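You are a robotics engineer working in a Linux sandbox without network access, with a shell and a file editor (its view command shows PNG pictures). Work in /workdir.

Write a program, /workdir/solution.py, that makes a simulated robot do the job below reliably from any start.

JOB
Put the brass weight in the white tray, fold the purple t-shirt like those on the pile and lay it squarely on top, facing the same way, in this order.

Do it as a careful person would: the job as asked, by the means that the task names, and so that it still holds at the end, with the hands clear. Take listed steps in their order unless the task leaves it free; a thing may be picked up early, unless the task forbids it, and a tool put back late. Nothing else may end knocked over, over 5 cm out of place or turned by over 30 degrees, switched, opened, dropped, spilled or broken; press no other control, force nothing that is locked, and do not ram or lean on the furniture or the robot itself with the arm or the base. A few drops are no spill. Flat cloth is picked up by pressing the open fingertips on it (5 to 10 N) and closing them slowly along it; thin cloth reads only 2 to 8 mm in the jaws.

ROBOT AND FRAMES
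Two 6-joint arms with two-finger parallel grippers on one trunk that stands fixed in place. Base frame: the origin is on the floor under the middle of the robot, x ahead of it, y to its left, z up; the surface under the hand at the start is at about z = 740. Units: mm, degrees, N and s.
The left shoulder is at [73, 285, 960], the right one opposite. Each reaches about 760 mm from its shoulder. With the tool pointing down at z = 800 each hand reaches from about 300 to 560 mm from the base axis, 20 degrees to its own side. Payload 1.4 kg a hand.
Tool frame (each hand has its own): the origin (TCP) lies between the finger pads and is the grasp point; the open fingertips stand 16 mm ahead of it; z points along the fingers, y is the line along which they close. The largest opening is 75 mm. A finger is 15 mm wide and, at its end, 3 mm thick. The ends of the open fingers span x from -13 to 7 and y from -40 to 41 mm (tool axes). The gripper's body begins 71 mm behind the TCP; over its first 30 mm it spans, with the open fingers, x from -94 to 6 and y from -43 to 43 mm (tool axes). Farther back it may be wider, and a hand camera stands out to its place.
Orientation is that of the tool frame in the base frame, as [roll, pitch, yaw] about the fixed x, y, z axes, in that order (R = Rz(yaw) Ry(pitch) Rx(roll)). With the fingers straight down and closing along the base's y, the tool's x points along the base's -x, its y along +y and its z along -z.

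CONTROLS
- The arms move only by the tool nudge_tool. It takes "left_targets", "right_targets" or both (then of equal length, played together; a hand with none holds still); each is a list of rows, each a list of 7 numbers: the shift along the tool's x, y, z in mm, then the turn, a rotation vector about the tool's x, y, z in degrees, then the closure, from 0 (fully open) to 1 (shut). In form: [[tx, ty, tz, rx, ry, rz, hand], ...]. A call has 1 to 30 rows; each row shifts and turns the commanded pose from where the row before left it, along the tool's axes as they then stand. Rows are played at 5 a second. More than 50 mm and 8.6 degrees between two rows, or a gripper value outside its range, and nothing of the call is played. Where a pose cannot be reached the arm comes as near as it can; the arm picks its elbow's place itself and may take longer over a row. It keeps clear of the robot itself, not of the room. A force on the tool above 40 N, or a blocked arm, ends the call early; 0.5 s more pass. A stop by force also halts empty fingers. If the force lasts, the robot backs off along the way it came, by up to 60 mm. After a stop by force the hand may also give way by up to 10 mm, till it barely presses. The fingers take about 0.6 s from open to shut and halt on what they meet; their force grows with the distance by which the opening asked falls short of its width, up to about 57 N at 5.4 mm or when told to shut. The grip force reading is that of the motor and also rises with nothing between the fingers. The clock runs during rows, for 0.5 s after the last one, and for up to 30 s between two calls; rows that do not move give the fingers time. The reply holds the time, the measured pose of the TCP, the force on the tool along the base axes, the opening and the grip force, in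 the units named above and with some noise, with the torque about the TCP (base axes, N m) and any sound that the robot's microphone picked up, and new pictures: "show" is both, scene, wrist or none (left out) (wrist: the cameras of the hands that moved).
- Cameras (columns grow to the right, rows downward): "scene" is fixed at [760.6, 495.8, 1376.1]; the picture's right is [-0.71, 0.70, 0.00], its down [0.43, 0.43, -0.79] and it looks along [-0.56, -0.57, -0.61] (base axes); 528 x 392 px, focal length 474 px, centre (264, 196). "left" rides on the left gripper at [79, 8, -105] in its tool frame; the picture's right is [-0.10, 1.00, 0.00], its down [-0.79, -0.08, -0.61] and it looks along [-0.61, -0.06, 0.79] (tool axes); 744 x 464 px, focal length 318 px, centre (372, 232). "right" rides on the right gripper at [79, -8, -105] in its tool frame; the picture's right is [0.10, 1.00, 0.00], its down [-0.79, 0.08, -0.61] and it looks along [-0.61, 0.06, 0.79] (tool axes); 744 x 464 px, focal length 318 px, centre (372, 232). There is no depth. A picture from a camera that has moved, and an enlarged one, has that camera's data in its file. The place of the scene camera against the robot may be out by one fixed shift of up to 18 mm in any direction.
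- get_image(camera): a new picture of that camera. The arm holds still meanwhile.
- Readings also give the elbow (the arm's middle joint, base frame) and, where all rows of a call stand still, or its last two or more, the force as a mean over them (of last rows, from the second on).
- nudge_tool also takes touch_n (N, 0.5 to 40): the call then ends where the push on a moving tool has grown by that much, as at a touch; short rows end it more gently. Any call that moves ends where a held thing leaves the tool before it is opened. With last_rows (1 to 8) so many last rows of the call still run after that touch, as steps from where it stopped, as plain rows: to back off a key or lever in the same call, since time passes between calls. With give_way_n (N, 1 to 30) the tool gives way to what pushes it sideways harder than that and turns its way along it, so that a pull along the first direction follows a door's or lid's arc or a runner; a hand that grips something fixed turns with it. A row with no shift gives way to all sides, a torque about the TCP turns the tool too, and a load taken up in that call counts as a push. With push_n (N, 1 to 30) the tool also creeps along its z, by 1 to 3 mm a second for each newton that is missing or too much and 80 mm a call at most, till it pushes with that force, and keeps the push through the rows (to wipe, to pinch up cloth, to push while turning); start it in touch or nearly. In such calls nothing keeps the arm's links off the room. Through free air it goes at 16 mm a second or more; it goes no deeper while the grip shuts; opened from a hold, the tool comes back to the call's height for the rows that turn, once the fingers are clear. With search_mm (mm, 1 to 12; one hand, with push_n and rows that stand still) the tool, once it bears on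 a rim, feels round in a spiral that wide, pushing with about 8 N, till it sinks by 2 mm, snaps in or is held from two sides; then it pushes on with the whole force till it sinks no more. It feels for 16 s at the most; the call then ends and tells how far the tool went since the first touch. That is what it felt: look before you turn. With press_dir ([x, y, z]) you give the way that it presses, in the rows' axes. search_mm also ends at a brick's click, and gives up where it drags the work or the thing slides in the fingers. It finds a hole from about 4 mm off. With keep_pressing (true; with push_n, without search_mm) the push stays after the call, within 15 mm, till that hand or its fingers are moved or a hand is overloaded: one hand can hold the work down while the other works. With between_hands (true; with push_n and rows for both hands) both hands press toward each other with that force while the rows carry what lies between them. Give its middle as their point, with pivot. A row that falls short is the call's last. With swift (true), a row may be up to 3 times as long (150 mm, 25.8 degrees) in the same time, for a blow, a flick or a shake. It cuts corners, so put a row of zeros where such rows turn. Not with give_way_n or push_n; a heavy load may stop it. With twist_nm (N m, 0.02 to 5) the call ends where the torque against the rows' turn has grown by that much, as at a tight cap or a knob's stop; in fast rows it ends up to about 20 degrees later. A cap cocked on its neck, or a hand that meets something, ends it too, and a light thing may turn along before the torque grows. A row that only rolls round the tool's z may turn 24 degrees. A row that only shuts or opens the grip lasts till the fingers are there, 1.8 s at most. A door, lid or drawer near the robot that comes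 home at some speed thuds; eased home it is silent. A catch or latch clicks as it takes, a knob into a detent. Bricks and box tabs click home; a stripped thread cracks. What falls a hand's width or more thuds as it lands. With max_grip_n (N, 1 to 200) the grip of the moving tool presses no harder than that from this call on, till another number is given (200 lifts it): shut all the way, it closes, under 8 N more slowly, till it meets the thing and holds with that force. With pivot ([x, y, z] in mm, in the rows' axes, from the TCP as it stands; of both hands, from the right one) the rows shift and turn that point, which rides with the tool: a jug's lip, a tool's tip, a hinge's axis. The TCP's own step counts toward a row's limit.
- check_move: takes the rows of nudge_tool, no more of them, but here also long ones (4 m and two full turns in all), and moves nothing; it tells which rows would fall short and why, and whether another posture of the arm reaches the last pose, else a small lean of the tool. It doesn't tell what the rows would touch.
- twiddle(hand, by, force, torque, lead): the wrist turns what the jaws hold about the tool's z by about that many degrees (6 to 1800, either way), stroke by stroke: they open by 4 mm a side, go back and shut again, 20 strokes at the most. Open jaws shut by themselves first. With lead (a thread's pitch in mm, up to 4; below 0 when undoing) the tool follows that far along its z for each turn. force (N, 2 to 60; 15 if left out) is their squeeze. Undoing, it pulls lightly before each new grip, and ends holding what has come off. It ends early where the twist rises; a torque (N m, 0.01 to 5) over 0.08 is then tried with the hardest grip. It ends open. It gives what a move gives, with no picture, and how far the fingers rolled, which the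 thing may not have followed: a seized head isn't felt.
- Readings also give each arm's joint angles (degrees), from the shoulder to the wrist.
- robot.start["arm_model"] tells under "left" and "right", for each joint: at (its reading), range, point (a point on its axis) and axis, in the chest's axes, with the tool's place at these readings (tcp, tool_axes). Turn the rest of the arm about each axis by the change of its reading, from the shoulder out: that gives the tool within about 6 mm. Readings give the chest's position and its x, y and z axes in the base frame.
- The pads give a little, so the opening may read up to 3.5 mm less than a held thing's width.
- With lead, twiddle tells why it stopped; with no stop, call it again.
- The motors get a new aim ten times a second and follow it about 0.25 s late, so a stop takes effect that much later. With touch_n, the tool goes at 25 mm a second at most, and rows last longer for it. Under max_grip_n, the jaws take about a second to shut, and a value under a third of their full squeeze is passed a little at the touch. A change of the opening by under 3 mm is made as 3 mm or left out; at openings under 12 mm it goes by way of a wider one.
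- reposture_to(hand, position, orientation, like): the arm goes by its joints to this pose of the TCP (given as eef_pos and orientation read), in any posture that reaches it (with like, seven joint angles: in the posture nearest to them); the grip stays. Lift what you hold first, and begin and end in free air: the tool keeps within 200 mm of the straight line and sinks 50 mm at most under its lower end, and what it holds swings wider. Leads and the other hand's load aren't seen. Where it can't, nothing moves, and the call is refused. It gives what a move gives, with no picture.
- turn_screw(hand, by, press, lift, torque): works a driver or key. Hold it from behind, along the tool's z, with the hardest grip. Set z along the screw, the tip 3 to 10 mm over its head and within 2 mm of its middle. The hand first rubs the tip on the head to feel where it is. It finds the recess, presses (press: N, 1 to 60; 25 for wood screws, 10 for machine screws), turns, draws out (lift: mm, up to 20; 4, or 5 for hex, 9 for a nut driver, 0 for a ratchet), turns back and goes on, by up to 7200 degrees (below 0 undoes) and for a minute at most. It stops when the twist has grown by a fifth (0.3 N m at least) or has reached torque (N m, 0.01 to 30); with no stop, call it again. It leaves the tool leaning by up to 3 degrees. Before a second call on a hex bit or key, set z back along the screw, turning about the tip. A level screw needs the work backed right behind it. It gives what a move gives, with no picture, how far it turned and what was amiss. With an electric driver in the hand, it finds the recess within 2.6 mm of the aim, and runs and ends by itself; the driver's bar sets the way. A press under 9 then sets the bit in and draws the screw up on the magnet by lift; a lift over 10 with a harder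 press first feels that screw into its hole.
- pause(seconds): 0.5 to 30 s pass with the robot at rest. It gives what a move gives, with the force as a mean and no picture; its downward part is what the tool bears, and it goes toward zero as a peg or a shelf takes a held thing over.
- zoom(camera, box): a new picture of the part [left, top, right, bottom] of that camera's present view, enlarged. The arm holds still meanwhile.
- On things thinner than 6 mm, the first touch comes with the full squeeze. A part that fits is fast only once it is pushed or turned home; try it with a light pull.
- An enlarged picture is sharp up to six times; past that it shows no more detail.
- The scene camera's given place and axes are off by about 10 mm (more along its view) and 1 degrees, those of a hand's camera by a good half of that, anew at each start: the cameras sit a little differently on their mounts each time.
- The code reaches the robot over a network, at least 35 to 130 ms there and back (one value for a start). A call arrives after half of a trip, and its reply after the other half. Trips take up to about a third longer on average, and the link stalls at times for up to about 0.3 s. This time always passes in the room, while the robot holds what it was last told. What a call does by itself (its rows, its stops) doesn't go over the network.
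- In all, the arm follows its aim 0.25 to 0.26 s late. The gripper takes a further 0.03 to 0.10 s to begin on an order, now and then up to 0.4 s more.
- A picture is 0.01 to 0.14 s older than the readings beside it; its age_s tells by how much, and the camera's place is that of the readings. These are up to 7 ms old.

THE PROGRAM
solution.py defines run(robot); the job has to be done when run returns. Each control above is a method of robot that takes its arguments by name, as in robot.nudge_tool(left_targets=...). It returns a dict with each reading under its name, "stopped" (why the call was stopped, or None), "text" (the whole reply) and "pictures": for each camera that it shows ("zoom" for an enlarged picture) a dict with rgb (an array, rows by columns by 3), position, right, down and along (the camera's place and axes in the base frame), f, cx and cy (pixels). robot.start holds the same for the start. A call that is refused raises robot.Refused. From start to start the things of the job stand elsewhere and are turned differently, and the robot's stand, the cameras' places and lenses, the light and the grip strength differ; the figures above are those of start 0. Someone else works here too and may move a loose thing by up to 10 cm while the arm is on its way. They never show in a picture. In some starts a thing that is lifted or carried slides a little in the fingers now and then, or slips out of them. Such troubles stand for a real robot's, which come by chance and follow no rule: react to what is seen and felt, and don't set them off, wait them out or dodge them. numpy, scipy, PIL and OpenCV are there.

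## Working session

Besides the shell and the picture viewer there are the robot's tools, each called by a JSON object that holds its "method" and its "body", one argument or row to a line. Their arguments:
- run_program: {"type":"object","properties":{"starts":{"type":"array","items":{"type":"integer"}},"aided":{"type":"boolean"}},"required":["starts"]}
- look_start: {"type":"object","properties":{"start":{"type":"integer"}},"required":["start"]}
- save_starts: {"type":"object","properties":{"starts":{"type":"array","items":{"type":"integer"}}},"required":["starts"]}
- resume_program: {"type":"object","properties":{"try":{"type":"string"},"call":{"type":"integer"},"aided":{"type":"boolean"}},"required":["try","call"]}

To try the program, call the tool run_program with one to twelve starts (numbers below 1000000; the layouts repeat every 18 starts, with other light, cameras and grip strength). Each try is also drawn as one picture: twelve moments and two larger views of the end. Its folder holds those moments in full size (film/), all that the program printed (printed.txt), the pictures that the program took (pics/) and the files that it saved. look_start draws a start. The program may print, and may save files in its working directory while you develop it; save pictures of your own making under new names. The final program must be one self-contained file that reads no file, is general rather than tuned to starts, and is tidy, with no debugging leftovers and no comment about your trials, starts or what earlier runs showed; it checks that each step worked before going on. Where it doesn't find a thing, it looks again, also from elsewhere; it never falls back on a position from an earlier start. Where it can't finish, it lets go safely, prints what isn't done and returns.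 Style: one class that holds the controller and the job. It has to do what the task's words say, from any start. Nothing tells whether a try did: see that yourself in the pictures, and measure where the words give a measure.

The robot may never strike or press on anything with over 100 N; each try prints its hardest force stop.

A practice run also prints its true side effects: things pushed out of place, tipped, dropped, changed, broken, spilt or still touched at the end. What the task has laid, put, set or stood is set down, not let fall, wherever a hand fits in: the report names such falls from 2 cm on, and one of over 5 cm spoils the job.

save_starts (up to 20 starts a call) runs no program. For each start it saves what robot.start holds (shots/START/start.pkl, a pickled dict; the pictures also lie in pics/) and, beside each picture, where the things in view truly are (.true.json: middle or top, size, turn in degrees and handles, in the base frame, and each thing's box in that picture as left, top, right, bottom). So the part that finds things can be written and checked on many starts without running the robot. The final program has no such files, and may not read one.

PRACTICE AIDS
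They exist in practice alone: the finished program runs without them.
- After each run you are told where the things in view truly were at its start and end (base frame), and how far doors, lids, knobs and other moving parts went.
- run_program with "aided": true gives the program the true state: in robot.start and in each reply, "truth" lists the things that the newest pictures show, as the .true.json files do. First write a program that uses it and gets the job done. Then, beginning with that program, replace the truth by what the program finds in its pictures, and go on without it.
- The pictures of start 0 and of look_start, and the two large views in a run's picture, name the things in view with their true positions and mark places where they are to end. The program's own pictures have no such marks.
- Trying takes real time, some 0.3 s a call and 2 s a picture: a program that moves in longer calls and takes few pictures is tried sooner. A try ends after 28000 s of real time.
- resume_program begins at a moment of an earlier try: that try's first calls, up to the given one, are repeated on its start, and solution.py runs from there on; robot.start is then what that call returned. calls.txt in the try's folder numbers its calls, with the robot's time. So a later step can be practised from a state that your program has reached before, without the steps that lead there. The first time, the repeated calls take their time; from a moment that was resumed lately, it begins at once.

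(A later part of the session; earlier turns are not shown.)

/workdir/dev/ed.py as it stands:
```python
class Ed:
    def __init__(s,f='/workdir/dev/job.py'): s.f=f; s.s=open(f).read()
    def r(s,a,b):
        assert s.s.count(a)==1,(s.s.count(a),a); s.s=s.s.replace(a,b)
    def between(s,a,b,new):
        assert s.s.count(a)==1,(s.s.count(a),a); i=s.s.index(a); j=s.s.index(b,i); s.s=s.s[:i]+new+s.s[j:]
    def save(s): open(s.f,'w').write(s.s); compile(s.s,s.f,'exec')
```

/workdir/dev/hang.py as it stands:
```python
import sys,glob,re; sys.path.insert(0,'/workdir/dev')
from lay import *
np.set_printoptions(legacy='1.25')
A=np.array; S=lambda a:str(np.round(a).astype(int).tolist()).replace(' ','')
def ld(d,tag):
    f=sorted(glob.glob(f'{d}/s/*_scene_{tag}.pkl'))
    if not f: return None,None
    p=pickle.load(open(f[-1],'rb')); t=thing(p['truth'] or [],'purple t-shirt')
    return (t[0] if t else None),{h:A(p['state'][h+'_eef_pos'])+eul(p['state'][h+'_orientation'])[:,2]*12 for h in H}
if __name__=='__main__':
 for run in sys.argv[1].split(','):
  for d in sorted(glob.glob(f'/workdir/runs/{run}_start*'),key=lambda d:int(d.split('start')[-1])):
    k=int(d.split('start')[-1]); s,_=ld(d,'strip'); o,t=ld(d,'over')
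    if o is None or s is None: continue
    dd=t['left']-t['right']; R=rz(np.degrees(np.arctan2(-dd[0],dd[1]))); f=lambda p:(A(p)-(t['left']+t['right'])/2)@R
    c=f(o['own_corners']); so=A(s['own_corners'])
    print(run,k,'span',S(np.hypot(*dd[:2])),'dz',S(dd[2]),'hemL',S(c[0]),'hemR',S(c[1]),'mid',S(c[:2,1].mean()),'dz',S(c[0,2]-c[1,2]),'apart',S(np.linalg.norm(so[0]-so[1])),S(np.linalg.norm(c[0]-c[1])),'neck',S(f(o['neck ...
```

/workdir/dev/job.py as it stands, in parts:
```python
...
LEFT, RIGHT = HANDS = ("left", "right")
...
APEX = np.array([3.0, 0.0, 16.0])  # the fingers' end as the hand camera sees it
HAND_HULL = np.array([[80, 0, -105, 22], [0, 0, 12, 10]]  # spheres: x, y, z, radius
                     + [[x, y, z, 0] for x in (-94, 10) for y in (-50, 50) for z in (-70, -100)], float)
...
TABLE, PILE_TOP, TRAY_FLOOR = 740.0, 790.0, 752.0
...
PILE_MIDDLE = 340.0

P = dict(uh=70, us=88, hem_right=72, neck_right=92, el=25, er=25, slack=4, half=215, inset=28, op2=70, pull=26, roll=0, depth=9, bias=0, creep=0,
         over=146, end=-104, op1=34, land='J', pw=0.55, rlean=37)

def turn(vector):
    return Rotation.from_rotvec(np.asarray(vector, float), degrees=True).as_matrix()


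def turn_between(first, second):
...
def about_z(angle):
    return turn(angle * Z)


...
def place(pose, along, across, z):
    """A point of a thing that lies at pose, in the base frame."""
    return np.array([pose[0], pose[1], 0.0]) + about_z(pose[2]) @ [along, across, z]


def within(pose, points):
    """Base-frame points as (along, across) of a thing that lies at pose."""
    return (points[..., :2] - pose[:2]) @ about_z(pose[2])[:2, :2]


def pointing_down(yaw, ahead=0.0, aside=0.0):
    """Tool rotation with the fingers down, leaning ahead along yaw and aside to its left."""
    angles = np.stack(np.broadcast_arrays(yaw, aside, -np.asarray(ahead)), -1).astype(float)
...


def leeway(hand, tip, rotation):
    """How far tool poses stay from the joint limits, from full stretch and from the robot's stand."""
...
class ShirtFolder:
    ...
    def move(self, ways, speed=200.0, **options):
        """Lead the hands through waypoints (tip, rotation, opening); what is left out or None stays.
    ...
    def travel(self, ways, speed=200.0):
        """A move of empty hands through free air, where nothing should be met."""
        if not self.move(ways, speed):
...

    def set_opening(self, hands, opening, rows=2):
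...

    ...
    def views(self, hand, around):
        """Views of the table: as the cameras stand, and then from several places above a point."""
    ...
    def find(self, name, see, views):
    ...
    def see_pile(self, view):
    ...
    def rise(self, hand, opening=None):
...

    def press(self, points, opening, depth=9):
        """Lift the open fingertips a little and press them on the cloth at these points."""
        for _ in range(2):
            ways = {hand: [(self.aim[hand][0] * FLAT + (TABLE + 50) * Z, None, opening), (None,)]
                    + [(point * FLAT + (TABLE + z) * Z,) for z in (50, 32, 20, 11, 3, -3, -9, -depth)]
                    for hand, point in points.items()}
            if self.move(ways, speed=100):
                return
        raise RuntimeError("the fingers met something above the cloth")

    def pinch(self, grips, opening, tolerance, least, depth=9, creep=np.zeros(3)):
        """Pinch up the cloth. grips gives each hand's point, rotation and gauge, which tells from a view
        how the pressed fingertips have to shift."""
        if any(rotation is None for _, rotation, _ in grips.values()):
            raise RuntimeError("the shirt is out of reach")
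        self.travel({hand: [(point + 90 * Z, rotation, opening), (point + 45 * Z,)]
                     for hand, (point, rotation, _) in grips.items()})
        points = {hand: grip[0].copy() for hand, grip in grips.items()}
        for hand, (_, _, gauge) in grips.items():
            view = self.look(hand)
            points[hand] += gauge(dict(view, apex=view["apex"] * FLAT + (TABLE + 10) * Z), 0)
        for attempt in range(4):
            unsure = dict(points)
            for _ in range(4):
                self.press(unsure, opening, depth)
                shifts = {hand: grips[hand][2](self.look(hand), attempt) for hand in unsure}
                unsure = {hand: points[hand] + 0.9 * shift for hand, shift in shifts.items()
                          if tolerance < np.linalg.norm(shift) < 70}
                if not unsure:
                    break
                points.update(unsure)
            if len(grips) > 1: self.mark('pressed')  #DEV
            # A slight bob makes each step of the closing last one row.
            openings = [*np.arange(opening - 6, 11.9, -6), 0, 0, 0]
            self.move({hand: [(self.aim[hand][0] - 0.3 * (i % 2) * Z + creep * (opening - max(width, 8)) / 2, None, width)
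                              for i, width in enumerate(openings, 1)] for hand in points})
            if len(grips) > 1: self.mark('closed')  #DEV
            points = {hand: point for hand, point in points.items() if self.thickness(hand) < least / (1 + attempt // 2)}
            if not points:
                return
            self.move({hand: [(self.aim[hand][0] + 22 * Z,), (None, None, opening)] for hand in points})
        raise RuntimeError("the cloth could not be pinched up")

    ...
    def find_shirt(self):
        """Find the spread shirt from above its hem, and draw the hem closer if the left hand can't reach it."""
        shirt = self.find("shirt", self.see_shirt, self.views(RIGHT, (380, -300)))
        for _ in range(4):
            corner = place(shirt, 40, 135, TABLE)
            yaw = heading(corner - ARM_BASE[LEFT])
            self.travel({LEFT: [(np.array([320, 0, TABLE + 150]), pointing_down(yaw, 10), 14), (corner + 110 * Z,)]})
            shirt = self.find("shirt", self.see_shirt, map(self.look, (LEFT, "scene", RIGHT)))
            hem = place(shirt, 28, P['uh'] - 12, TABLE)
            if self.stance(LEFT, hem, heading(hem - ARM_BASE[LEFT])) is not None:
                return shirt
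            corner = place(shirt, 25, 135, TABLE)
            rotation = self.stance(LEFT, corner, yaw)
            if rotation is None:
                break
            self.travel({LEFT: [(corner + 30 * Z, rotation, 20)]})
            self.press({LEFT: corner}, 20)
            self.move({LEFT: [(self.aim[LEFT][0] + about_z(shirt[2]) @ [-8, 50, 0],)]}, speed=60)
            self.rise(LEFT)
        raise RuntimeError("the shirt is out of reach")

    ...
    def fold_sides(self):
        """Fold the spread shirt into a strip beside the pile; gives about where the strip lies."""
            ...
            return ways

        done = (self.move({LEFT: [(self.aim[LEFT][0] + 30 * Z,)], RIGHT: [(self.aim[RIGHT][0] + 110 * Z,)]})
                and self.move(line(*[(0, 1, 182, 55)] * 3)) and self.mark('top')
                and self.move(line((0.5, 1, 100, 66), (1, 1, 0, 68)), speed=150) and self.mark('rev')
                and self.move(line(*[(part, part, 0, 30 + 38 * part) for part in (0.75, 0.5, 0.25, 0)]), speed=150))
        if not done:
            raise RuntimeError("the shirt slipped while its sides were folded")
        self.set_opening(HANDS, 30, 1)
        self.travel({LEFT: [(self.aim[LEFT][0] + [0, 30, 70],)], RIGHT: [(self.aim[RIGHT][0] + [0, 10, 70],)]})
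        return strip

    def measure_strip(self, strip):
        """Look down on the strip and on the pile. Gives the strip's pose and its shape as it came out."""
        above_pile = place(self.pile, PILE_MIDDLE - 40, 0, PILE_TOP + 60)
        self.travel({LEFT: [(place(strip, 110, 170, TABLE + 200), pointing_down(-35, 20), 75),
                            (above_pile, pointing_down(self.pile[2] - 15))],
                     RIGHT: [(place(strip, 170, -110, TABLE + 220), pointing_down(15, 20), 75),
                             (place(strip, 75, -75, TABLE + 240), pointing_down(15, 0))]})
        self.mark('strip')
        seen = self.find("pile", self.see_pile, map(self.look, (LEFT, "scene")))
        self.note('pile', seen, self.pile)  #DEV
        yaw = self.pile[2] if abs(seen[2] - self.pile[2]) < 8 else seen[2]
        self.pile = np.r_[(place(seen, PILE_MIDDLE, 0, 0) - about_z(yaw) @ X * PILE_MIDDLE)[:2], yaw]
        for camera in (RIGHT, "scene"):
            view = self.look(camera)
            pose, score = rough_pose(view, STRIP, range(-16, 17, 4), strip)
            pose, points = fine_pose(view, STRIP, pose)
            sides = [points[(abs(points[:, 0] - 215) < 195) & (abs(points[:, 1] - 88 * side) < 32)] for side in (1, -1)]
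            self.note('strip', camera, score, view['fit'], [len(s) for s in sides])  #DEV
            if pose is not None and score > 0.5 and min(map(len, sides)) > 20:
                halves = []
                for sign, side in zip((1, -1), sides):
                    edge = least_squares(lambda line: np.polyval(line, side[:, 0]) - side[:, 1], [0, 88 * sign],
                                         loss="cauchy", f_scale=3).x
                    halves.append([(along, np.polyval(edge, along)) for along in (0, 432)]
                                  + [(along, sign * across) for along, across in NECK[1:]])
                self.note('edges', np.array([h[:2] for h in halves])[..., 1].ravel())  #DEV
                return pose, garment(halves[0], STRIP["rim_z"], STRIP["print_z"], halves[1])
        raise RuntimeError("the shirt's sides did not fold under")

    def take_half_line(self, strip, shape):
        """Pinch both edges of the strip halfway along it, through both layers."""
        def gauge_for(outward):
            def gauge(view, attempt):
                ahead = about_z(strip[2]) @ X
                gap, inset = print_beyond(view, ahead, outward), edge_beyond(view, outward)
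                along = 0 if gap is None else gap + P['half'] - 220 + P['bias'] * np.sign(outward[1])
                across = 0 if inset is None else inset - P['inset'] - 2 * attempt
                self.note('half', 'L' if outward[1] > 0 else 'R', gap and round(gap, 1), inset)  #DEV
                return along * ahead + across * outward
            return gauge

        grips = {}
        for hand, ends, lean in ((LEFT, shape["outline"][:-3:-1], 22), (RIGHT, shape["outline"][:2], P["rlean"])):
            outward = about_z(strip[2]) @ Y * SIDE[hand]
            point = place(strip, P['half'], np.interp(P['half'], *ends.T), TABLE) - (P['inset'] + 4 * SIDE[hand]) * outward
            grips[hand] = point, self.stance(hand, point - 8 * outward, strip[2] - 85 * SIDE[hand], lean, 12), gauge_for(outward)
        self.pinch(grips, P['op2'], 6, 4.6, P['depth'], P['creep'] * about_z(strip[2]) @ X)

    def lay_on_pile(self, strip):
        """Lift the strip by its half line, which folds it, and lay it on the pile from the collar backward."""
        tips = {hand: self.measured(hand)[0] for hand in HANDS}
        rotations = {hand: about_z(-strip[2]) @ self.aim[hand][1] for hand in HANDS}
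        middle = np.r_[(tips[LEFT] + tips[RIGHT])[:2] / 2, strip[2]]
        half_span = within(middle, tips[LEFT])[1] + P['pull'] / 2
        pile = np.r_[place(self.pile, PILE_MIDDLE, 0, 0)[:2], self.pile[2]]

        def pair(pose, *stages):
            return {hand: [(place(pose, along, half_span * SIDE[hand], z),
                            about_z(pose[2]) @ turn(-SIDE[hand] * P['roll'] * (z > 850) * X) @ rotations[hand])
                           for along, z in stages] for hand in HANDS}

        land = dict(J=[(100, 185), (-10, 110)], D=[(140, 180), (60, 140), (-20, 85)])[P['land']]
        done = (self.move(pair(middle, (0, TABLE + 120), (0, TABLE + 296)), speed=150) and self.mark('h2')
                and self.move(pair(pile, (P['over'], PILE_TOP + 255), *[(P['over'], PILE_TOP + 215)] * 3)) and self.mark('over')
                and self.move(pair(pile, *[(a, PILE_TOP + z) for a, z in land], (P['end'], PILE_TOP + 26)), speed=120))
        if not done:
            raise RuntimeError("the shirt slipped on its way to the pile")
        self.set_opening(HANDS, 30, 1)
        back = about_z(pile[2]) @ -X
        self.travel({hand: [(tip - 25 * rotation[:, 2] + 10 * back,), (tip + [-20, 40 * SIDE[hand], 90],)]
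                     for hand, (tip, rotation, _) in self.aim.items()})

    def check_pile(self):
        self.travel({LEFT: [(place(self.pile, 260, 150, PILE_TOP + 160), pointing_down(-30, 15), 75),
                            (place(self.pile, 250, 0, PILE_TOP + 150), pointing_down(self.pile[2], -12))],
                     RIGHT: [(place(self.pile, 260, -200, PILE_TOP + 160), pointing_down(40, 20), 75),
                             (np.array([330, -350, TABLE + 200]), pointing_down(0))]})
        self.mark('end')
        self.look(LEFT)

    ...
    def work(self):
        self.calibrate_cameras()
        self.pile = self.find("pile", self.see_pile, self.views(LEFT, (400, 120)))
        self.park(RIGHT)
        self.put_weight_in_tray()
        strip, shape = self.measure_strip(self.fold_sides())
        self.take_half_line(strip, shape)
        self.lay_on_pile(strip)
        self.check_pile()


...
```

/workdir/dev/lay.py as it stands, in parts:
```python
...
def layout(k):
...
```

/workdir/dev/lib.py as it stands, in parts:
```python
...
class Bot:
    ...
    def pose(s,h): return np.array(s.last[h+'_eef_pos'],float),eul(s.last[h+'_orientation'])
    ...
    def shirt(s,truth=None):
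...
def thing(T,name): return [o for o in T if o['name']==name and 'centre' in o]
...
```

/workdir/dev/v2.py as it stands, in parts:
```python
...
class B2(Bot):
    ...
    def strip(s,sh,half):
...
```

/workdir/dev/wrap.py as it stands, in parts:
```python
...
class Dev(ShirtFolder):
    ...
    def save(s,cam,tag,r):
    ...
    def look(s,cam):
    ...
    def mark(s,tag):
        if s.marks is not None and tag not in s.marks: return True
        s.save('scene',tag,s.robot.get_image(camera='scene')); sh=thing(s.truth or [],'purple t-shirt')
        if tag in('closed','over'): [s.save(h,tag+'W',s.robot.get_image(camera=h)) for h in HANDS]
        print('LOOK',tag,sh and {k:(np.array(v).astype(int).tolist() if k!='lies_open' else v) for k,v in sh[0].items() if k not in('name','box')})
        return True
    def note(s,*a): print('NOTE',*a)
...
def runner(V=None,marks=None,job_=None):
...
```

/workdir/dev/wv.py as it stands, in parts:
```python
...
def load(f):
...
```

View /workdir/dev/t.png

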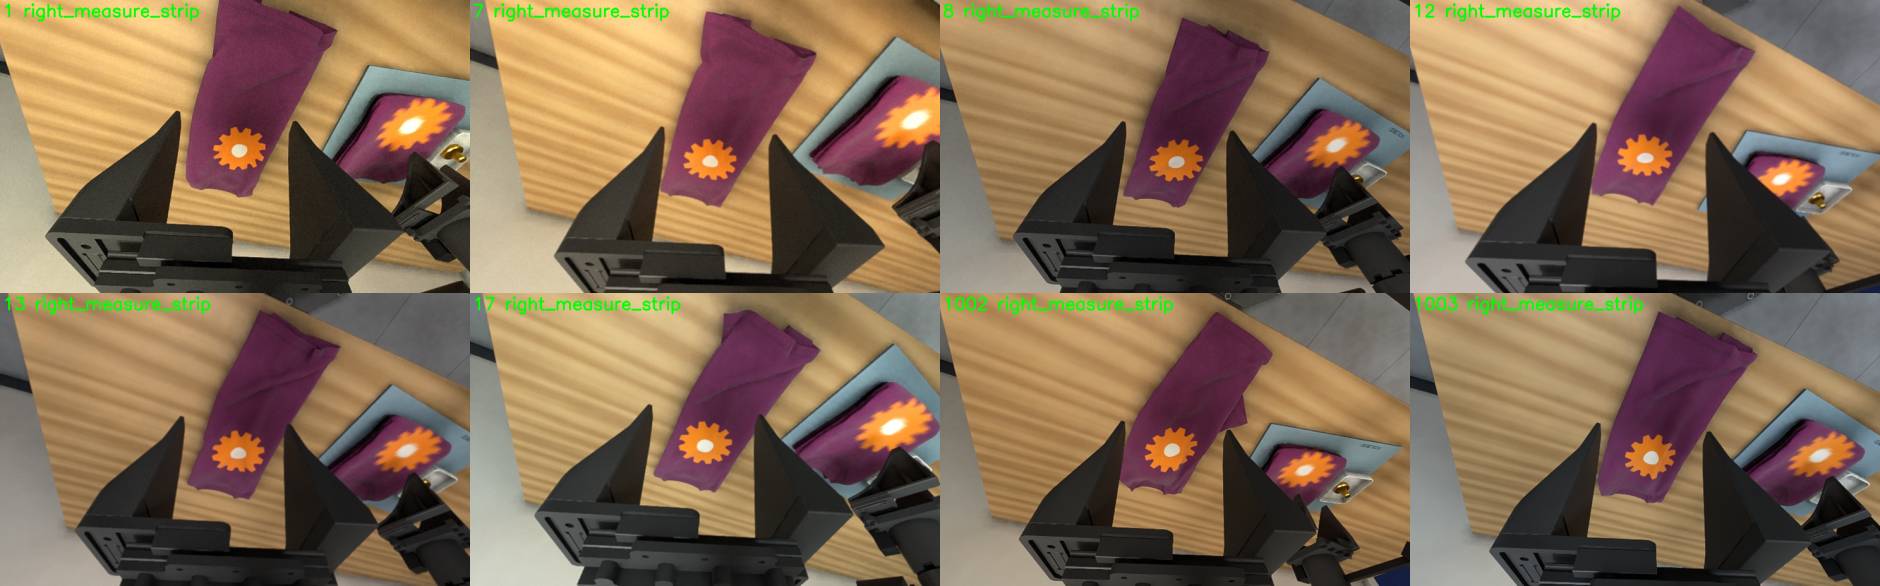

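```bash
cd /workdir; cat > dev/lat.py <<'E'
import sys,glob,re; sys.path.insert(0,'/workdir/dev')
from hang import *
from job import place
def quad(C):
    C=A(C,float); C=C[np.argsort(C[:,0])]; return np.r_[C[:2][np.argsort(-C[:2,1])],C[2:][np.argsort(-C[2:,1])]]
rows=[]
for run in sys.argv[1].split(','):
  for d in sorted(glob.glob(f'/workdir/runs/{run}_start*'),key=lambda d:int(d.split('start')[-1])):
    k=int(d.split('start')[-1]); txt=open(d+'/log.txt').read(); fs=glob.glob(d+'/s/*_end.pkl')
    if not fs: continue
    p=pickle.load(open(fs[-1],'rb')); pile=max(thing(p['truth'],'folded purple t-shirt'),key=lambda o:o['centre'][2]); s=thing(p['truth'],'purple t-shirt')[0]
    f=lambda q:((A(q)-pile['centre'])@rz(pile['yaw']+90))[...,:2]; Q=quad(f(s['corners']))
    l=[l for l in txt.split('\n') if l.startswith('lay_on') and 'g=0' not in l][-1]; T=A([[float(x) for x in m.split()] for m in re.findall(r'\| \w \[(.*?)\]',l)])
    h=re.findall(r'NOTE half (\w) (\S+) (\S+)',txt); i=[[b for x,a,b in h if x==c][-1] for c in 'LR']; di=0 if 'None' in i else (float(i[0])-float(i[1]))/2
    en,ef=f(place(p['pile'],236,0,0)),f(place(p['pile'],430,0,0))
    r=[k,*en,ef[1],f(T.mean(0))[1]-en[1],di,Q[:2,1].mean()-f(T.mean(0))[1],Q[2:,1].mean()-ef[1],Q[:2,0].mean()-f(T.mean(0))[0],Q[:2,1].mean(),Q[2:,1].mean()]; rows.append(r)
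    if len(sys.argv)>2: print(run,S(r))
rows=A(rows); print('k estx est_near est_far lag dinset near-hands far-est along near far'); print(rows.mean(0).round(1),rows.std(0).round(1)); print(np.corrcoef(rows[:,2:8].T).round(2))
E
python dev/lat.py 016,017,018 v
```

```text
016 [0,-100,5,7,1,0,-1,7,-20,4,14]
016 [1,-98,10,0,1,2,5,12,-17,16,12]
016 [3,-99,-5,3,-1,0,-2,0,-20,-8,3]
016 [4,-114,4,81,4,0,-10,-11,-17,-3,70]
016 [7,-99,8,11,3,-2,-5,23,-10,7,33]
016 [12,-100,1,-2,1,4,14,11,-17,16,8]
016 [13,-99,-2,6,2,7,2,21,-22,3,27]
017 [0,-99,1,8,1,2,11,-3,-23,13,5]
017 [1,-100,10,-1,2,2,8,4,-22,19,4]
017 [3,-97,-7,0,0,0,3,-38,-22,-5,-38]
017 [4,-99,8,-3,1,0,-5,0,-14,4,-3]
017 [5,-100,7,6,0,2,8,25,-12,16,31]
017 [7,-99,7,10,2,2,1,6,-12,10,16]
017 [8,-96,0,-10,1,0,-10,-6,-24,-9,-16]
017 [12,-100,-2,-4,0,1,6,-3,-18,4,-7]
017 [13,-98,-5,3,3,0,-3,13,-17,-4,15]
018 [1,-99,9,-1,1,3,1,15,-19,10,13]
018 [7,-100,7,10,4,0,0,5,-14,11,14]
018 [8,-96,0,-11,1,3,8,-3,-19,9,-14]
018 [12,-100,-1,-5,1,4,1,10,-21,1,5]
018 [13,-98,-5,3,3,-4,-8,11,-14,-10,14]
018 [17,-96,-6,-13,1,-5,-10,13,-21,-15,-1]
018 [1002,-97,0,-5,1,0,-5,5,-15,-5,0]
018 [1003,-98,-3,2,0,4,-3,25,-12,-6,28]
018 [1007,-95,-7,-15,1,-2,6,10,-16,0,-5]
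018 [1009,-100,10,1,0,2,10,6,-17,20,6]
018 [1015,-100,7,11,3,0,-2,9,-10,8,20]
018 [1016,-95,1,-12,1,2,4,29,-9,5,17]
k estx est_near est_far lag dinset near-hands far-est along near far
[221.5 -99.    1.9   2.9   1.3   0.9   0.8   6.9 -16.9   4.    9.8] [411.1   3.2   5.6  16.7   1.2   2.4   6.5  12.9   4.1   9.3  19. ]
[[ 1.    0.25  0.21  0.22  0.18  0.2 ]
 [ 0.25  1.    0.49 -0.   -0.29 -0.2 ]
 [ 0.21  0.49  1.   -0.18 -0.33  0.14]
 [ 0.22 -0.   -0.18  1.    0.54  0.15]
 [ 0.18 -0.29 -0.33  0.54  1.    0.04]
 [ 0.2  -0.2   0.14  0.15  0.04  1.  ]]
```

```bash
cd /workdir; cat > /tmp/a.py <<'E'
import sys; sys.path.insert(0,'/workdir/dev')
from job import *
from lay import layout,thing
for k in range(18):
    L=layout(k); p=max(thing(L,'folded purple t-shirt'),key=lambda o:o['centre'][2]); yaw=p['yaw']+90
    pile=np.r_[(np.array(p['centre'])-about_z(yaw)@X*340)[:2],yaw]; xh=thing(L,'purple t-shirt')[0]['own_corners'][0][0]
    edge=min(place(pile,a,-117,0)[1] for a in(226,455)); strip=np.array([np.clip(xh-50,260,305),min(edge,-45)-90,0.])
    out=[]
    for y,lean,aside in((-90,23,0),(-80,23,0),(-80,23,2),(-80,26,0),(-80,26,2),(-80,32,0)):
        out.append(next(d for d in range(0,200,5) if leeway(LEFT,place(strip,215-d,60,728),pointing_down(y,lean,aside))>=6))
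    d=out[1]; cam=place(strip,215-d,60,740)+pointing_down(-80,23)@(HAND_HULL[0,:3]-APEX)
    print(k,strip.round(),'edge',xh-48,out,'cam',(within(pile,cam)-[340,0]).round(),cam[2].round(),'R',leeway(RIGHT,place(strip,215-d,-60,728),pointing_down(85,28)).round())
E
python /tmp/a.py; grep -h "^press" runs/017_start{0,3,4}/log.txt runs/016_start{0,3,4}/log.txt | grep "w=\(69\|70\)" | grep "| l" | cut -c14-110
```

```text
0 [ 260. -143.    0.] edge 200.0 [0, 0, 0, 0, 0, 0] cam [ 65. -37.] 821.0 R 42.0
1 [ 260. -135.    0.] edge 150.0 [0, 0, 0, 0, 0, 0] cam [  23. -130.] 821.0 R 43.0
2 [ 260. -135.    0.] edge 200.0 [0, 0, 0, 0, 0, 0] cam [ 80. -40.] 821.0 R 43.0
3 [ 260. -188.    0.] edge 250.0 [40, 30, 25, 15, 10, 0] cam [-83. -33.] 821.0 R 35.0
4 [ 298. -147.    0.] edge 300.0 [40, 35, 25, 20, 15, 0] cam [-37. -46.] 821.0 R 41.0
5 [ 298. -135.    0.] edge 300.0 [30, 25, 15, 10, 5, 0] cam [   1. -187.] 821.0 R 43.0
6 [ 260. -153.    0.] edge 200.0 [10, 0, 0, 0, 0, 0] cam [-12. -38.] 821.0 R 40.0
7 [ 260. -135.    0.] edge 150.0 [0, 0, 0, 0, 0, 0] cam [ 107. -109.] 821.0 R 43.0
8 [ 260. -135.    0.] edge 200.0 [0, 0, 0, 0, 0, 0] cam [  32. -115.] 821.0 R 43.0
9 [ 260. -137.    0.] edge 200.0 [0, 0, 0, 0, 0, 0] cam [ 81. -34.] 821.0 R 43.0
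10 [ 260. -135.    0.] edge 250.0 [0, 0, 0, 0, 0, 0] cam [ 36. -53.] 821.0 R 43.0
11 [ 298. -135.    0.] edge 300.0 [30, 25, 15, 10, 5, 0] cam [-48. -80.] 821.0 R 43.0
12 [ 260. -135.    0.] edge 250.0 [0, 0, 0, 0, 0, 0] cam [ -84. -123.] 821.0 R 43.0
13 [ 260. -135.    0.] edge 250.0 [0, 0, 0, 0, 0, 0] cam [  21. -134.] 821.0 R 43.0
14 [ 260. -161.    0.] edge 200.0 [15, 5, 0, 0, 0, 0] cam [-11. -46.] 821.0 R 39.0
15 [ 260. -184.    0.] edge 250.0 [35, 25, 20, 10, 5, 0] cam [ -4. -42.] 821.0 R 36.0
16 [ 260. -167.    0.] edge 200.0 [20, 10, 5, 0, 0, 0] cam [ 74. -36.] 821.0 R 38.0
17 [ 260. -135.    0.] edge 200.0 [0, 0, 0, 0, 0, 0] cam [ 91. -93.] 821.0 R 43.0
t=72 n=10 gap=29 | l [460 -80 750] d=[ 4 -4 19] tilt=23 F=[-3  4  4] w=69.9 g=0 | r [ 490 -218  7
t=115 n=10 gap=(13, 'ha', 'ha') | l [ 467 -141  759] d=[ 5 -4 28] tilt=29 F=[-3  3  6] w=69.6 g=0
t=80 n=10 gap=(24, 'ha', 'ha') | l [487 -94 755] d=[ 7 -7 24] tilt=29 F=[-2  1  6] w=70.0 g=0 | r
t=82 n=11 gap=27 | l [483 -85 755] d=[ 5 -9 24] tilt=29 F=[-3  3  5] w=70.0 g=0
t=85 n=11 gap=37 | l [483 -76 755] d=[ 5 -9 24] tilt=29 F=[-2  2  5] w=70.0 g=0
t=88 n=11 gap=46 | l [483 -71 755] d=[ 5 -9 24] tilt=29 F=[ 0 -1  4] w=70.0 g=1
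t=79 n=8 gap=30 | l [459 -71 750] d=[ 5 -2 19] tilt=23 F=[0 1 6] w=69.9 g=0 | r [ 484 -213  748] 
t=140 n=11 gap=46 | l [ 387 -130  754] d=[ 0  3 23] tilt=27 F=[ 0  0 12] w=70.0 g=1 | r [ 485 -28
t=143 n=8 gap=57 | l [ 395 -157  759] d=[ 5 -6 28] tilt=30 F=[-3  4  6] w=70.0 g=1
t=145 n=10 gap=38 | l [ 451 -146  759] d=[ 4 -7 28] tilt=30 F=[-5  5  6] w=70.0 g=0
t=148 n=8 gap=36 | l [ 459 -148  759] d=[  2 -10  28] tilt=30 F=[0 0 5] w=70.0 g=0
t=95 n=8 gap=28 | l [502 -72 755] d=[ 8 -4 24] tilt=30 F=[-2  2  5] w=70.0 g=0 | r [ 512 -205  75
```

```bash
cd /workdir; cat > /tmp/e.py <<'E'
import sys; sys.path.insert(0,'/workdir/dev')
from ed import Ed
e=Ed()
e.between("P = dict(","\n\n\ndef turn(","""P = dict(uh=72, us=88, hem_right=74, neck_right=92, el=25, er=25, slack=-10, half=215, inset=28, op2=70, pull=26, roll=20, bias=2,
         over=142, end=-108, op1=34, land='J', pw=0.55, rlean=32, far=-6)""")
e.r("""    def press(self, points, opening, depth=9):""","""    def press(self, points, opening):""")
e.r("(50, 32, 20, 11, 3, -3, -9, -depth)]","(50, 32, 20, 11, 3, -3, -9, -9)]")
e.r("def pinch(self, grips, opening, tolerance, least, depth=9, creep=np.zeros(3)):","def pinch(self, grips, opening, tolerance, least):")
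e.r("self.press(unsure, opening, depth)","self.press(unsure, opening)")
e.r(""" + creep * (opening - max(width, 8)) / 2, None, width)""",""", None, width)""")
e.r("self.pinch(grips, P['op2'], 6, 4.6, P['depth'], P['creep'] * about_z(strip[2]) @ X)","self.pinch(grips, P['op2'], 6, 4.6)")
e.r("""    def pinch(self, grips""","""    def slide(self, hand, point, rotation, opening, shift):
        \"\"\"Press on the cloth and draw it over the table.\"\"\"
        self.travel({hand: [(point + 50 * Z, rotation, opening)]})
        self.press({hand: point}, opening)
        self.move({hand: [(self.aim[hand][0] + shift,)]}, speed=60)
        self.rise(hand)

    def pinch(self, grips""")
e.r("""            self.travel({LEFT: [(corner + 30 * Z, rotation, 20)]})
            self.press({LEFT: corner}, 20)
            self.move({LEFT: [(self.aim[LEFT][0] + about_z(shirt[2]) @ [-8, 50, 0],)]}, speed=60)
            self.rise(LEFT)
""","""            self.slide(LEFT, corner, rotation, 20, about_z(shirt[2]) @ [-8, 50, 0])
""")
e.between("    def measure_strip(","        for camera in (RIGHT, \"scene\"):\n            view = self.look(camera)\n            pose, score",'''    def bring_strip_in(self, strip):
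        """Draw the strip closer if the left hand would have to lean its camera onto the pile to reach it."""
        above_pile = place(self.pile, PILE_MIDDLE - 40, 0, PILE_TOP + 60)
        self.travel({LEFT: [(place(strip, 110, 170, TABLE + 200), pointing_down(-35, 20), 75),
                            (above_pile, pointing_down(self.pile[2] - 15))],
                     RIGHT: [(place(strip, 250, -110, TABLE + 200), pointing_down(15, 20), 75),
                             (place(strip, 100, -75, TABLE + 200), pointing_down(15, 0))]})
        way = next(way for way in range(0, 400, 5)
                   if leeway(LEFT, place(strip, 215 - way, 60, TABLE - 12), pointing_down(-85, 22)) > 6)
        if way <= 15:
            return strip
        way = min(way, 50)
        self.slide(RIGHT, place(strip, 80, 0, TABLE), pointing_down(0), 75, -(way + 4) * X)
        return strip - way * X

    def measure_pile(self):
        """The hand camera tells best where the pile is, and the scene camera how it is turned."""
        view = self.look(LEFT)
        near, far = self.see_pile(view), self.see_pile(self.look("scene"))
        self.note('pile', near, far, self.pile)  #DEV
        if near is None:
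            self.pile = self.find("pile", self.see_pile, self.views(LEFT, place(self.pile, PILE_MIDDLE, 0, 0)))
            return
        yaws = [near[2]] + [pose[2] for pose in (self.pile, far, far, far, far)
                            if pose is not None and abs(pose[2] - near[2]) < 8]
        self.pile = np.r_[view["apex"][:2] - (about_z(np.mean(yaws) - near[2]) @ (view["apex"] - near))[:2], np.mean(yaws)]

    def measure_strip(self, strip):
        """Look down on the strip. Gives its pose and its shape as it came out."""
        self.travel({RIGHT: [(place(strip, 75, -75, TABLE + 240), pointing_down(15, 0), 75)]})
        self.mark('strip')
''')
e.r("""        strip, shape = self.measure_strip(self.fold_sides())
""","""        strip, shape = self.measure_strip(self.bring_strip_in(self.fold_sides()))
        self.measure_pile()
""")
e.r("""        pile = np.r_[place(self.pile, PILE_MIDDLE, 0, 0)[:2], self.pile[2]]
""","""        pile = np.r_[place(self.pile, PILE_MIDDLE, P['far'] / 2 - 3, 0)[:2], self.pile[2] + np.degrees(P['far'] / 220)]
""")
e.r("""        self.set_opening(HANDS, 30, 1)
        back =""","""        self.mark('landed')
        self.set_opening(HANDS, 30, 1)
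        back =""")
e.r("(place(self.pile, 250, 0, PILE_TOP + 150), pointing_down(self.pile[2], -12))]","(place(self.pile, 265, 0, PILE_TOP + 185), pointing_down(self.pile[2], -6))]")
e.save()
e=Ed('/workdir/dev/wrap.py')
e.r("if tag in('closed','over')","if tag in('closed',)")
e.save()
E
python /tmp/e.py; cat > solution.py <<'E'
import sys; sys.path.insert(0,'/workdir/dev')
from wrap import runner
V={}
for i,k in enumerate((0,3,4,5,6,10,11,12,14,15,16,2)): V[k]=dict(slack=(-10,-22)[i%2],roll=(20,35)[i//2%2],inset=(28,28,20)[i%3])
run=runner(V,marks=('strip','pressed','closed','over','landed','end'))
E
```

```text
(no output)
```

{"method": "run_program", "body": {
  "starts": [0,3,4,5,6,10,11,12,14,15,16,2],
  "aided": true
}}

```text
start 0: the program ran to its end; ended at 113 s after 82 calls; force stops 0; side effects: none; picture: runs/019_start0/film.png
truly, at the start (base frame, mm): brass weight middle [332.0, -154.0, 757.0], turned 71.0 degrees; white tray top [392.0, 241.0, 752.0], turned 90.0 degrees; purple t-shirt middle [479.0, -355.0, 742.0], its own corners (two of the hem, then the upper outer ends) [[248.0, -188.0, 742.0], [248.0, -521.0, 742.0], [594.0, -607.0, 743.0], [594.0, -103.0, 743.0]], the middle of its top edge [682.0, -355.0, 742.0], 100% lying open; folded purple t-shirt middle [388.0, 68.0, 779.0], turned -88.0 degrees; folded purple t-shirt middle [398.0, 73.0, 758.0], turned -91.0 degrees; shirt pile board middle [384.0, 123.0, 744.0], turned -90.0 degrees; white tray middle [392.0, 241.0, 759.0], turned -90.0 degrees
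truly, at the end (base frame, mm): brass weight middle [393.0, 243.0, 769.0], turned 121.0 degrees; white tray top [392.0, 241.0, 752.0], turned 90.0 degrees; purple t-shirt middle [366.0, 81.0, 806.0], its own corners (two of the hem, then the upper outer ends) [[439.0, 114.0, 796.0], [470.0, 56.0, 796.0], [398.0, 100.0, 804.0], [428.0, 41.0, 820.0]], the middle of its top edge [476.0, 57.0, 796.0], 26% lying open; folded purple t-shirt middle [394.0, 71.0, 779.0], turned -90.0 degrees; folded purple t-shirt middle [400.0, 75.0, 758.0], turned -91.0 degrees; shirt pile board middle [384.0, 123.0, 744.0], turned -90.0 degrees; white tray middle [392.0, 241.0, 759.0], turned -90.0 degrees

start 3: the program ran to its end; ended at 149 s after 97 calls; force stops 0; side effects: none; picture: runs/019_start3/film.png
truly, at the start (base frame, mm): brass weight middle [297.0, -169.0, 757.0], turned 67.0 degrees; white tray top [501.0, 200.0, 752.0], turned 93.0 degrees; purple t-shirt middle [530.0, -405.0, 742.0], its own corners (two of the hem, then the upper outer ends) [[298.0, -238.0, 742.0], [298.0, -571.0, 742.0], [644.0, -657.0, 743.0], [644.0, -152.0, 743.0]], the middle of its top edge [732.0, -405.0, 742.0], 100% lying open; folded purple t-shirt middle [505.0, 27.0, 779.0], turned -86.0 degrees; folded purple t-shirt middle [517.0, 34.0, 758.0], turned -88.0 degrees; shirt pile board middle [499.0, 82.0, 744.0], turned -87.0 degrees; white tray middle [501.0, 200.0, 759.0], turned -87.0 degrees
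truly, at the end (base frame, mm): brass weight middle [507.0, 200.0, 769.0], turned 118.0 degrees; white tray top [501.0, 200.0, 752.0], turned 93.0 degrees; purple t-shirt middle [489.0, 22.0, 805.0], its own corners (two of the hem, then the upper outer ends) [[559.0, 27.0, 798.0], [550.0, 7.0, 804.0], [548.0, 24.0, 810.0], [572.0, 9.0, 798.0]], the middle of its top edge [602.0, 20.0, 791.0], 29% lying open; folded purple t-shirt middle [505.0, 27.0, 779.0], turned -86.0 degrees; folded purple t-shirt middle [517.0, 34.0, 758.0], turned -88.0 degrees; shirt pile board middle [499.0, 82.0, 744.0], turned -87.0 degrees; white tray middle [501.0, 200.0, 759.0], turned -87.0 degrees

start 4: the program ran to its end; ended at 106 s after 82 calls; force stops 0; side effects: demo tee is still touched; picture: runs/019_start4/film.png
truly, at the start (base frame, mm): brass weight middle [471.0, -148.0, 757.0], turned 90.0 degrees; white tray top [526.0, 241.0, 752.0], turned 83.0 degrees; purple t-shirt middle [579.0, -355.0, 742.0], its own corners (two of the hem, then the upper outer ends) [[348.0, -188.0, 742.0], [348.0, -521.0, 742.0], [694.0, -607.0, 743.0], [694.0, -103.0, 743.0]], the middle of its top edge [782.0, -355.0, 742.0], 100% lying open; folded purple t-shirt middle [499.0, 71.0, 779.0], turned -96.0 degrees; folded purple t-shirt middle [509.0, 68.0, 758.0], turned -99.0 degrees; shirt pile board middle [503.0, 125.0, 744.0], turned -97.0 degrees; white tray middle [526.0, 241.0, 759.0], turned -97.0 degrees
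truly, at the end (base frame, mm): brass weight middle [528.0, 238.0, 769.0], turned 127.0 degrees; white tray top [526.0, 241.0, 752.0], turned 83.0 degrees; purple t-shirt middle [520.0, -151.0, 748.0], its own corners (two of the hem, then the upper outer ends) [[319.0, -119.0, 742.0], [317.0, -195.0, 742.0], [621.0, -87.0, 741.0], [608.0, -226.0, 750.0]], the middle of its top edge [694.0, -175.0, 742.0], 46% lying open; folded purple t-shirt middle [499.0, 71.0, 779.0], turned -96.0 degrees; folded purple t-shirt middle [509.0, 68.0, 758.0], turned -99.0 degrees; shirt pile board middle [503.0, 125.0, 744.0], turned -97.0 degrees; white tray middle [526.0, 241.0, 759.0], turned -97.0 degrees

start 5: the program ran to its end; ended at 104 s after 74 calls; force stops 0; side effects: demo tee is still touched; picture: runs/019_start5/film.png
truly, at the start (base frame, mm): brass weight middle [386.0, -4.0, 757.0], turned 71.0 degrees; white tray top [494.0, 400.0, 752.0], turned 86.0 degrees; purple t-shirt middle [579.0, -205.0, 742.0], its own corners (two of the hem, then the upper outer ends) [[348.0, -38.0, 742.0], [348.0, -371.0, 742.0], [694.0, -457.0, 743.0], [694.0, 48.0, 743.0]], the middle of its top edge [782.0, -205.0, 742.0], 100% lying open; folded purple t-shirt middle [476.0, 228.0, 779.0], turned -93.0 degrees; folded purple t-shirt middle [486.0, 228.0, 758.0], turned -96.0 degrees; shirt pile board middle [477.0, 283.0, 744.0], turned -94.0 degrees; white tray middle [494.0, 400.0, 759.0], turned -94.0 degrees
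truly, at the end (base frame, mm): purple t-shirt middle [627.0, 243.0, 930.0], its own corners (two of the hem, then the upper outer ends) [[631.0, 275.0, 825.0], [612.0, 226.0, 783.0], [635.0, 310.0, 964.0], [651.0, 237.0, 880.0]], the middle of its top edge [651.0, 293.0, 846.0], 10% lying open; folded purple t-shirt middle [476.0, 228.0, 779.0], turned -93.0 degrees; folded purple t-shirt middle [486.0, 228.0, 758.0], turned -96.0 degrees; shirt pile board middle [477.0, 283.0, 744.0], turned -94.0 degrees

start 6: the program ran to its end; ended at 120 s after 91 calls; force stops 0; side effects: none; picture: runs/019_start6/film.png
truly, at the start (base frame, mm): brass weight middle [300.0, -155.0, 757.0], turned 108.0 degrees; white tray top [461.0, 235.0, 752.0], turned 93.0 degrees; purple t-shirt middle [479.0, -355.0, 742.0], its own corners (two of the hem, then the upper outer ends) [[248.0, -188.0, 742.0], [248.0, -521.0, 742.0], [594.0, -607.0, 743.0], [594.0, -103.0, 743.0]], the middle of its top edge [682.0, -355.0, 742.0], 100% lying open; folded purple t-shirt middle [464.0, 62.0, 779.0], turned -86.0 degrees; folded purple t-shirt middle [477.0, 69.0, 758.0], turned -89.0 degrees; shirt pile board middle [459.0, 117.0, 744.0], turned -87.0 degrees; white tray middle [461.0, 235.0, 759.0], turned -87.0 degrees
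truly, at the end (base frame, mm): brass weight middle [464.0, 233.0, 769.0], turned 156.0 degrees; white tray top [461.0, 235.0, 752.0], turned 93.0 degrees; purple t-shirt middle [444.0, 69.0, 802.0], its own corners (two of the hem, then the upper outer ends) [[507.0, 117.0, 804.0], [526.0, 30.0, 797.0], [504.0, 61.0, 800.0], [521.0, 46.0, 805.0]], the middle of its top edge [562.0, 67.0, 791.0], 31% lying open; folded purple t-shirt middle [464.0, 62.0, 779.0], turned -86.0 degrees; folded purple t-shirt middle [477.0, 69.0, 758.0], turned -89.0 degrees; shirt pile board middle [459.0, 117.0, 744.0], turned -87.0 degrees; white tray middle [461.0, 235.0, 759.0], turned -87.0 degrees

start 10: the program ran to its end; ended at 105 s after 82 calls; force stops 0; side effects: none; picture: runs/019_start10/film.png
truly, at the start (base frame, mm): brass weight middle [356.0, -101.0, 757.0], turned 79.0 degrees; white tray top [451.0, 268.0, 752.0], turned 83.0 degrees; purple t-shirt middle [529.0, -305.0, 742.0], its own corners (two of the hem, then the upper outer ends) [[298.0, -138.0, 742.0], [298.0, -471.0, 742.0], [644.0, -557.0, 743.0], [644.0, -53.0, 743.0]], the middle of its top edge [732.0, -305.0, 742.0], 100% lying open; folded purple t-shirt middle [424.0, 98.0, 779.0], turned -96.0 degrees; folded purple t-shirt middle [434.0, 95.0, 758.0], turned -99.0 degrees; shirt pile board middle [428.0, 152.0, 744.0], turned -97.0 degrees; white tray middle [451.0, 268.0, 759.0], turned -97.0 degrees
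truly, at the end (base frame, mm): brass weight middle [455.0, 271.0, 769.0], turned 129.0 degrees; white tray top [451.0, 269.0, 752.0], turned 83.0 degrees; purple t-shirt middle [411.0, 94.0, 804.0], its own corners (two of the hem, then the upper outer ends) [[493.0, 121.0, 800.0], [495.0, 6.0, 794.0], [467.0, 87.0, 801.0], [467.0, 36.0, 809.0]], the middle of its top edge [524.0, 71.0, 791.0], 28% lying open; folded purple t-shirt middle [424.0, 98.0, 779.0], turned -96.0 degrees; folded purple t-shirt middle [434.0, 95.0, 758.0], turned -99.0 degrees; shirt pile board middle [428.0, 152.0, 744.0], turned -97.0 degrees; white tray middle [451.0, 269.0, 759.0], turned -97.0 degrees

start 11: the program ran to its end; ended at 90 s after 74 calls; force stops 0; side effects: demo tee is still touched; picture: runs/019_start11/film.png
truly, at the start (base frame, mm): brass weight middle [460.0, -69.0, 757.0], turned 61.0 degrees; white tray top [530.0, 293.0, 752.0], turned 88.0 degrees; purple t-shirt middle [579.0, -305.0, 742.0], its own corners (two of the hem, then the upper outer ends) [[348.0, -138.0, 742.0], [348.0, -471.0, 742.0], [694.0, -557.0, 743.0], [694.0, -53.0, 743.0]], the middle of its top edge [782.0, -305.0, 742.0], 100% lying open; folded purple t-shirt middle [517.0, 121.0, 779.0], turned -91.0 degrees; folded purple t-shirt middle [527.0, 123.0, 758.0], turned -94.0 degrees; shirt pile board middle [517.0, 176.0, 744.0], turned -92.0 degrees; white tray middle [530.0, 293.0, 759.0], turned -92.0 degrees
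truly, at the end (base frame, mm): brass weight middle [544.0, 291.0, 769.0], turned 99.0 degrees; white tray top [530.0, 293.0, 752.0], turned 88.0 degrees; purple t-shirt middle [519.0, -166.0, 748.0], its own corners (two of the hem, then the upper outer ends) [[325.0, -149.0, 742.0], [334.0, -224.0, 742.0], [603.0, -93.0, 741.0], [613.0, -231.0, 748.0]], the middle of its top edge [691.0, -175.0, 742.0], 43% lying open; folded purple t-shirt middle [517.0, 121.0, 779.0], turned -91.0 degrees; folded purple t-shirt middle [527.0, 123.0, 758.0], turned -94.0 degrees; shirt pile board middle [517.0, 176.0, 744.0], turned -92.0 degrees; white tray middle [530.0, 293.0, 759.0], turned -92.0 degrees

start 12: the program ran to its end; ended at 106 s after 77 calls; force stops 0; side effects: demo tee is still touched; picture: runs/019_start12/film.png
truly, at the start (base frame, mm): brass weight middle [353.0, -55.0, 757.0], turned 84.0 degrees; white tray top [479.0, 350.0, 752.0], turned 102.0 degrees; purple t-shirt middle [529.0, -255.0, 742.0], its own corners (two of the hem, then the upper outer ends) [[298.0, -88.0, 742.0], [298.0, -421.0, 742.0], [644.0, -507.0, 743.0], [644.0, -3.0, 743.0]], the middle of its top edge [732.0, -255.0, 742.0], 100% lying open; folded purple t-shirt middle [509.0, 180.0, 779.0], turned -77.0 degrees; folded purple t-shirt middle [519.0, 192.0, 758.0], turned -80.0 degrees; shirt pile board middle [495.0, 233.0, 744.0], turned -78.0 degrees; white tray middle [479.0, 350.0, 759.0], turned -78.0 degrees
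truly, at the end (base frame, mm): purple t-shirt middle [638.0, 180.0, 947.0], its own corners (two of the hem, then the upper outer ends) [[615.0, 170.0, 837.0], [628.0, 142.0, 842.0], [637.0, 213.0, 880.0], [656.0, 149.0, 890.0]], the middle of its top edge [642.0, 195.0, 848.0], 10% lying open; folded purple t-shirt middle [509.0, 180.0, 779.0], turned -77.0 degrees; folded purple t-shirt middle [519.0, 192.0, 758.0], turned -80.0 degrees; shirt pile board middle [495.0, 233.0, 744.0], turned -78.0 degrees; white tray middle [479.0, 350.0, 759.0], turned -78.0 degrees

start 14: the program ran to its end; ended at 131 s after 90 calls; force stops 0; side effects: none; picture: runs/019_start14/film.png
truly, at the start (base frame, mm): brass weight middle [244.0, -25.0, 757.0], turned 96.0 degrees; white tray top [434.0, 233.0, 752.0], turned 98.0 degrees; purple t-shirt middle [479.0, -355.0, 742.0], its own corners (two of the hem, then the upper outer ends) [[248.0, -188.0, 742.0], [248.0, -521.0, 742.0], [594.0, -607.0, 743.0], [594.0, -103.0, 743.0]], the middle of its top edge [682.0, -355.0, 742.0], 100% lying open; folded purple t-shirt middle [453.0, 62.0, 779.0], turned -81.0 degrees; folded purple t-shirt middle [464.0, 73.0, 758.0], turned -83.0 degrees; shirt pile board middle [442.0, 115.0, 744.0], turned -82.0 degrees; white tray middle [434.0, 233.0, 759.0], turned -82.0 degrees
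truly, at the end (base frame, mm): brass weight middle [437.0, 226.0, 769.0], turned 145.0 degrees; white tray top [434.0, 233.0, 752.0], turned 98.0 degrees; purple t-shirt middle [440.0, 52.0, 801.0], its own corners (two of the hem, then the upper outer ends) [[492.0, 103.0, 794.0], [462.0, 66.0, 798.0], [507.0, 38.0, 791.0], [514.0, 69.0, 791.0]], the middle of its top edge [583.0, 50.0, 800.0], 34% lying open; folded purple t-shirt middle [450.0, 61.0, 779.0], turned -81.0 degrees; folded purple t-shirt middle [462.0, 72.0, 758.0], turned -84.0 degrees; shirt pile board middle [442.0, 115.0, 744.0], turned -82.0 degrees; white tray middle [434.0, 233.0, 759.0], turned -82.0 degrees

start 15: the program ran to its end; ended at 105 s after 77 calls; force stops 0; side effects: none; picture: runs/019_start15/film.png
truly, at the start (base frame, mm): brass weight middle [334.0, -147.0, 757.0], turned 86.0 degrees; white tray top [420.0, 207.0, 752.0], turned 95.0 degrees; purple t-shirt middle [529.0, -355.0, 742.0], its own corners (two of the hem, then the upper outer ends) [[298.0, -188.0, 742.0], [298.0, -521.0, 742.0], [644.0, -607.0, 743.0], [644.0, -103.0, 743.0]], the middle of its top edge [732.0, -355.0, 742.0], 100% lying open; folded purple t-shirt middle [429.0, 34.0, 779.0], turned -84.0 degrees; folded purple t-shirt middle [441.0, 43.0, 758.0], turned -87.0 degrees; shirt pile board middle [422.0, 88.0, 744.0], turned -85.0 degrees; white tray middle [420.0, 207.0, 759.0], turned -85.0 degrees
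truly, at the end (base frame, mm): brass weight middle [430.0, 202.0, 769.0], turned 130.0 degrees; white tray top [420.0, 207.0, 752.0], turned 95.0 degrees; purple t-shirt middle [402.0, 33.0, 802.0], its own corners (two of the hem, then the upper outer ends) [[484.0, 74.0, 802.0], [486.0, -11.0, 800.0], [455.0, 57.0, 798.0], [472.0, 9.0, 806.0]], the middle of its top edge [514.0, 30.0, 791.0], 30% lying open; folded purple t-shirt middle [429.0, 34.0, 779.0], turned -84.0 degrees; folded purple t-shirt middle [441.0, 43.0, 758.0], turned -86.0 degrees; shirt pile board middle [422.0, 88.0, 744.0], turned -85.0 degrees; white tray middle [420.0, 207.0, 759.0], turned -85.0 degrees

start 16: the program ran to its end; ended at 128 s after 84 calls; force stops 0; side effects: none; picture: runs/019_start16/film.png
truly, at the start (base frame, mm): brass weight middle [306.0, -137.0, 757.0], turned 93.0 degrees; white tray top [413.0, 226.0, 752.0], turned 80.0 degrees; purple t-shirt middle [479.0, -355.0, 742.0], its own corners (two of the hem, then the upper outer ends) [[248.0, -188.0, 742.0], [248.0, -521.0, 742.0], [594.0, -607.0, 743.0], [594.0, -103.0, 743.0]], the middle of its top edge [682.0, -355.0, 742.0], 100% lying open; folded purple t-shirt middle [377.0, 57.0, 779.0], turned -99.0 degrees; folded purple t-shirt middle [387.0, 53.0, 758.0], turned -101.0 degrees; shirt pile board middle [384.0, 111.0, 744.0], turned -100.0 degrees; white tray middle [413.0, 226.0, 759.0], turned -100.0 degrees
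truly, at the end (base frame, mm): brass weight middle [423.0, 222.0, 769.0], turned 141.0 degrees; white tray top [413.0, 226.0, 752.0], turned 80.0 degrees; purple t-shirt middle [358.0, 59.0, 802.0], its own corners (two of the hem, then the upper outer ends) [[424.0, 49.0, 805.0], [440.0, 20.0, 803.0], [403.0, 89.0, 801.0], [448.0, 4.0, 799.0]], the middle of its top edge [466.0, 25.0, 794.0], 29% lying open; folded purple t-shirt middle [378.0, 57.0, 779.0], turned -99.0 degrees; folded purple t-shirt middle [387.0, 53.0, 758.0], turned -101.0 degrees; shirt pile board middle [384.0, 111.0, 744.0], turned -100.0 degrees; white tray middle [413.0, 226.0, 759.0], turned -100.0 degrees

start 2: the program ran to its end; ended at 100 s after 78 calls; force stops 0; side effects: none; picture: runs/019_start2/film.png
truly, at the start (base frame, mm): brass weight middle [299.0, -107.0, 757.0], turned 85.0 degrees; white tray top [378.0, 251.0, 752.0], turned 90.0 degrees; purple t-shirt middle [479.0, -305.0, 742.0], its own corners (two of the hem, then the upper outer ends) [[248.0, -138.0, 742.0], [248.0, -471.0, 742.0], [594.0, -557.0, 743.0], [594.0, -53.0, 743.0]], the middle of its top edge [682.0, -305.0, 742.0], 100% lying open; folded purple t-shirt middle [373.0, 79.0, 779.0], turned -88.0 degrees; folded purple t-shirt middle [383.0, 83.0, 758.0], turned -91.0 degrees; shirt pile board middle [370.0, 133.0, 744.0], turned -90.0 degrees; white tray middle [378.0, 251.0, 759.0], turned -90.0 degrees
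truly, at the end (base frame, mm): brass weight middle [385.0, 248.0, 769.0], turned 136.0 degrees; white tray top [378.0, 251.0, 752.0], turned 90.0 degrees; purple t-shirt middle [360.0, 83.0, 801.0], its own corners (two of the hem, then the upper outer ends) [[456.0, 129.0, 796.0], [434.0, 16.0, 792.0], [430.0, 90.0, 796.0], [428.0, 63.0, 800.0]], the middle of its top edge [476.0, 110.0, 791.0], 32% lying open; folded purple t-shirt middle [375.0, 81.0, 779.0], turned -89.0 degrees; folded purple t-shirt middle [385.0, 84.0, 758.0], turned -92.0 degrees; shirt pile board middle [370.0, 133.0, 744.0], turned -90.0 degrees; white tray middle [378.0, 251.0, 759.0], turned -90.0 degrees
```

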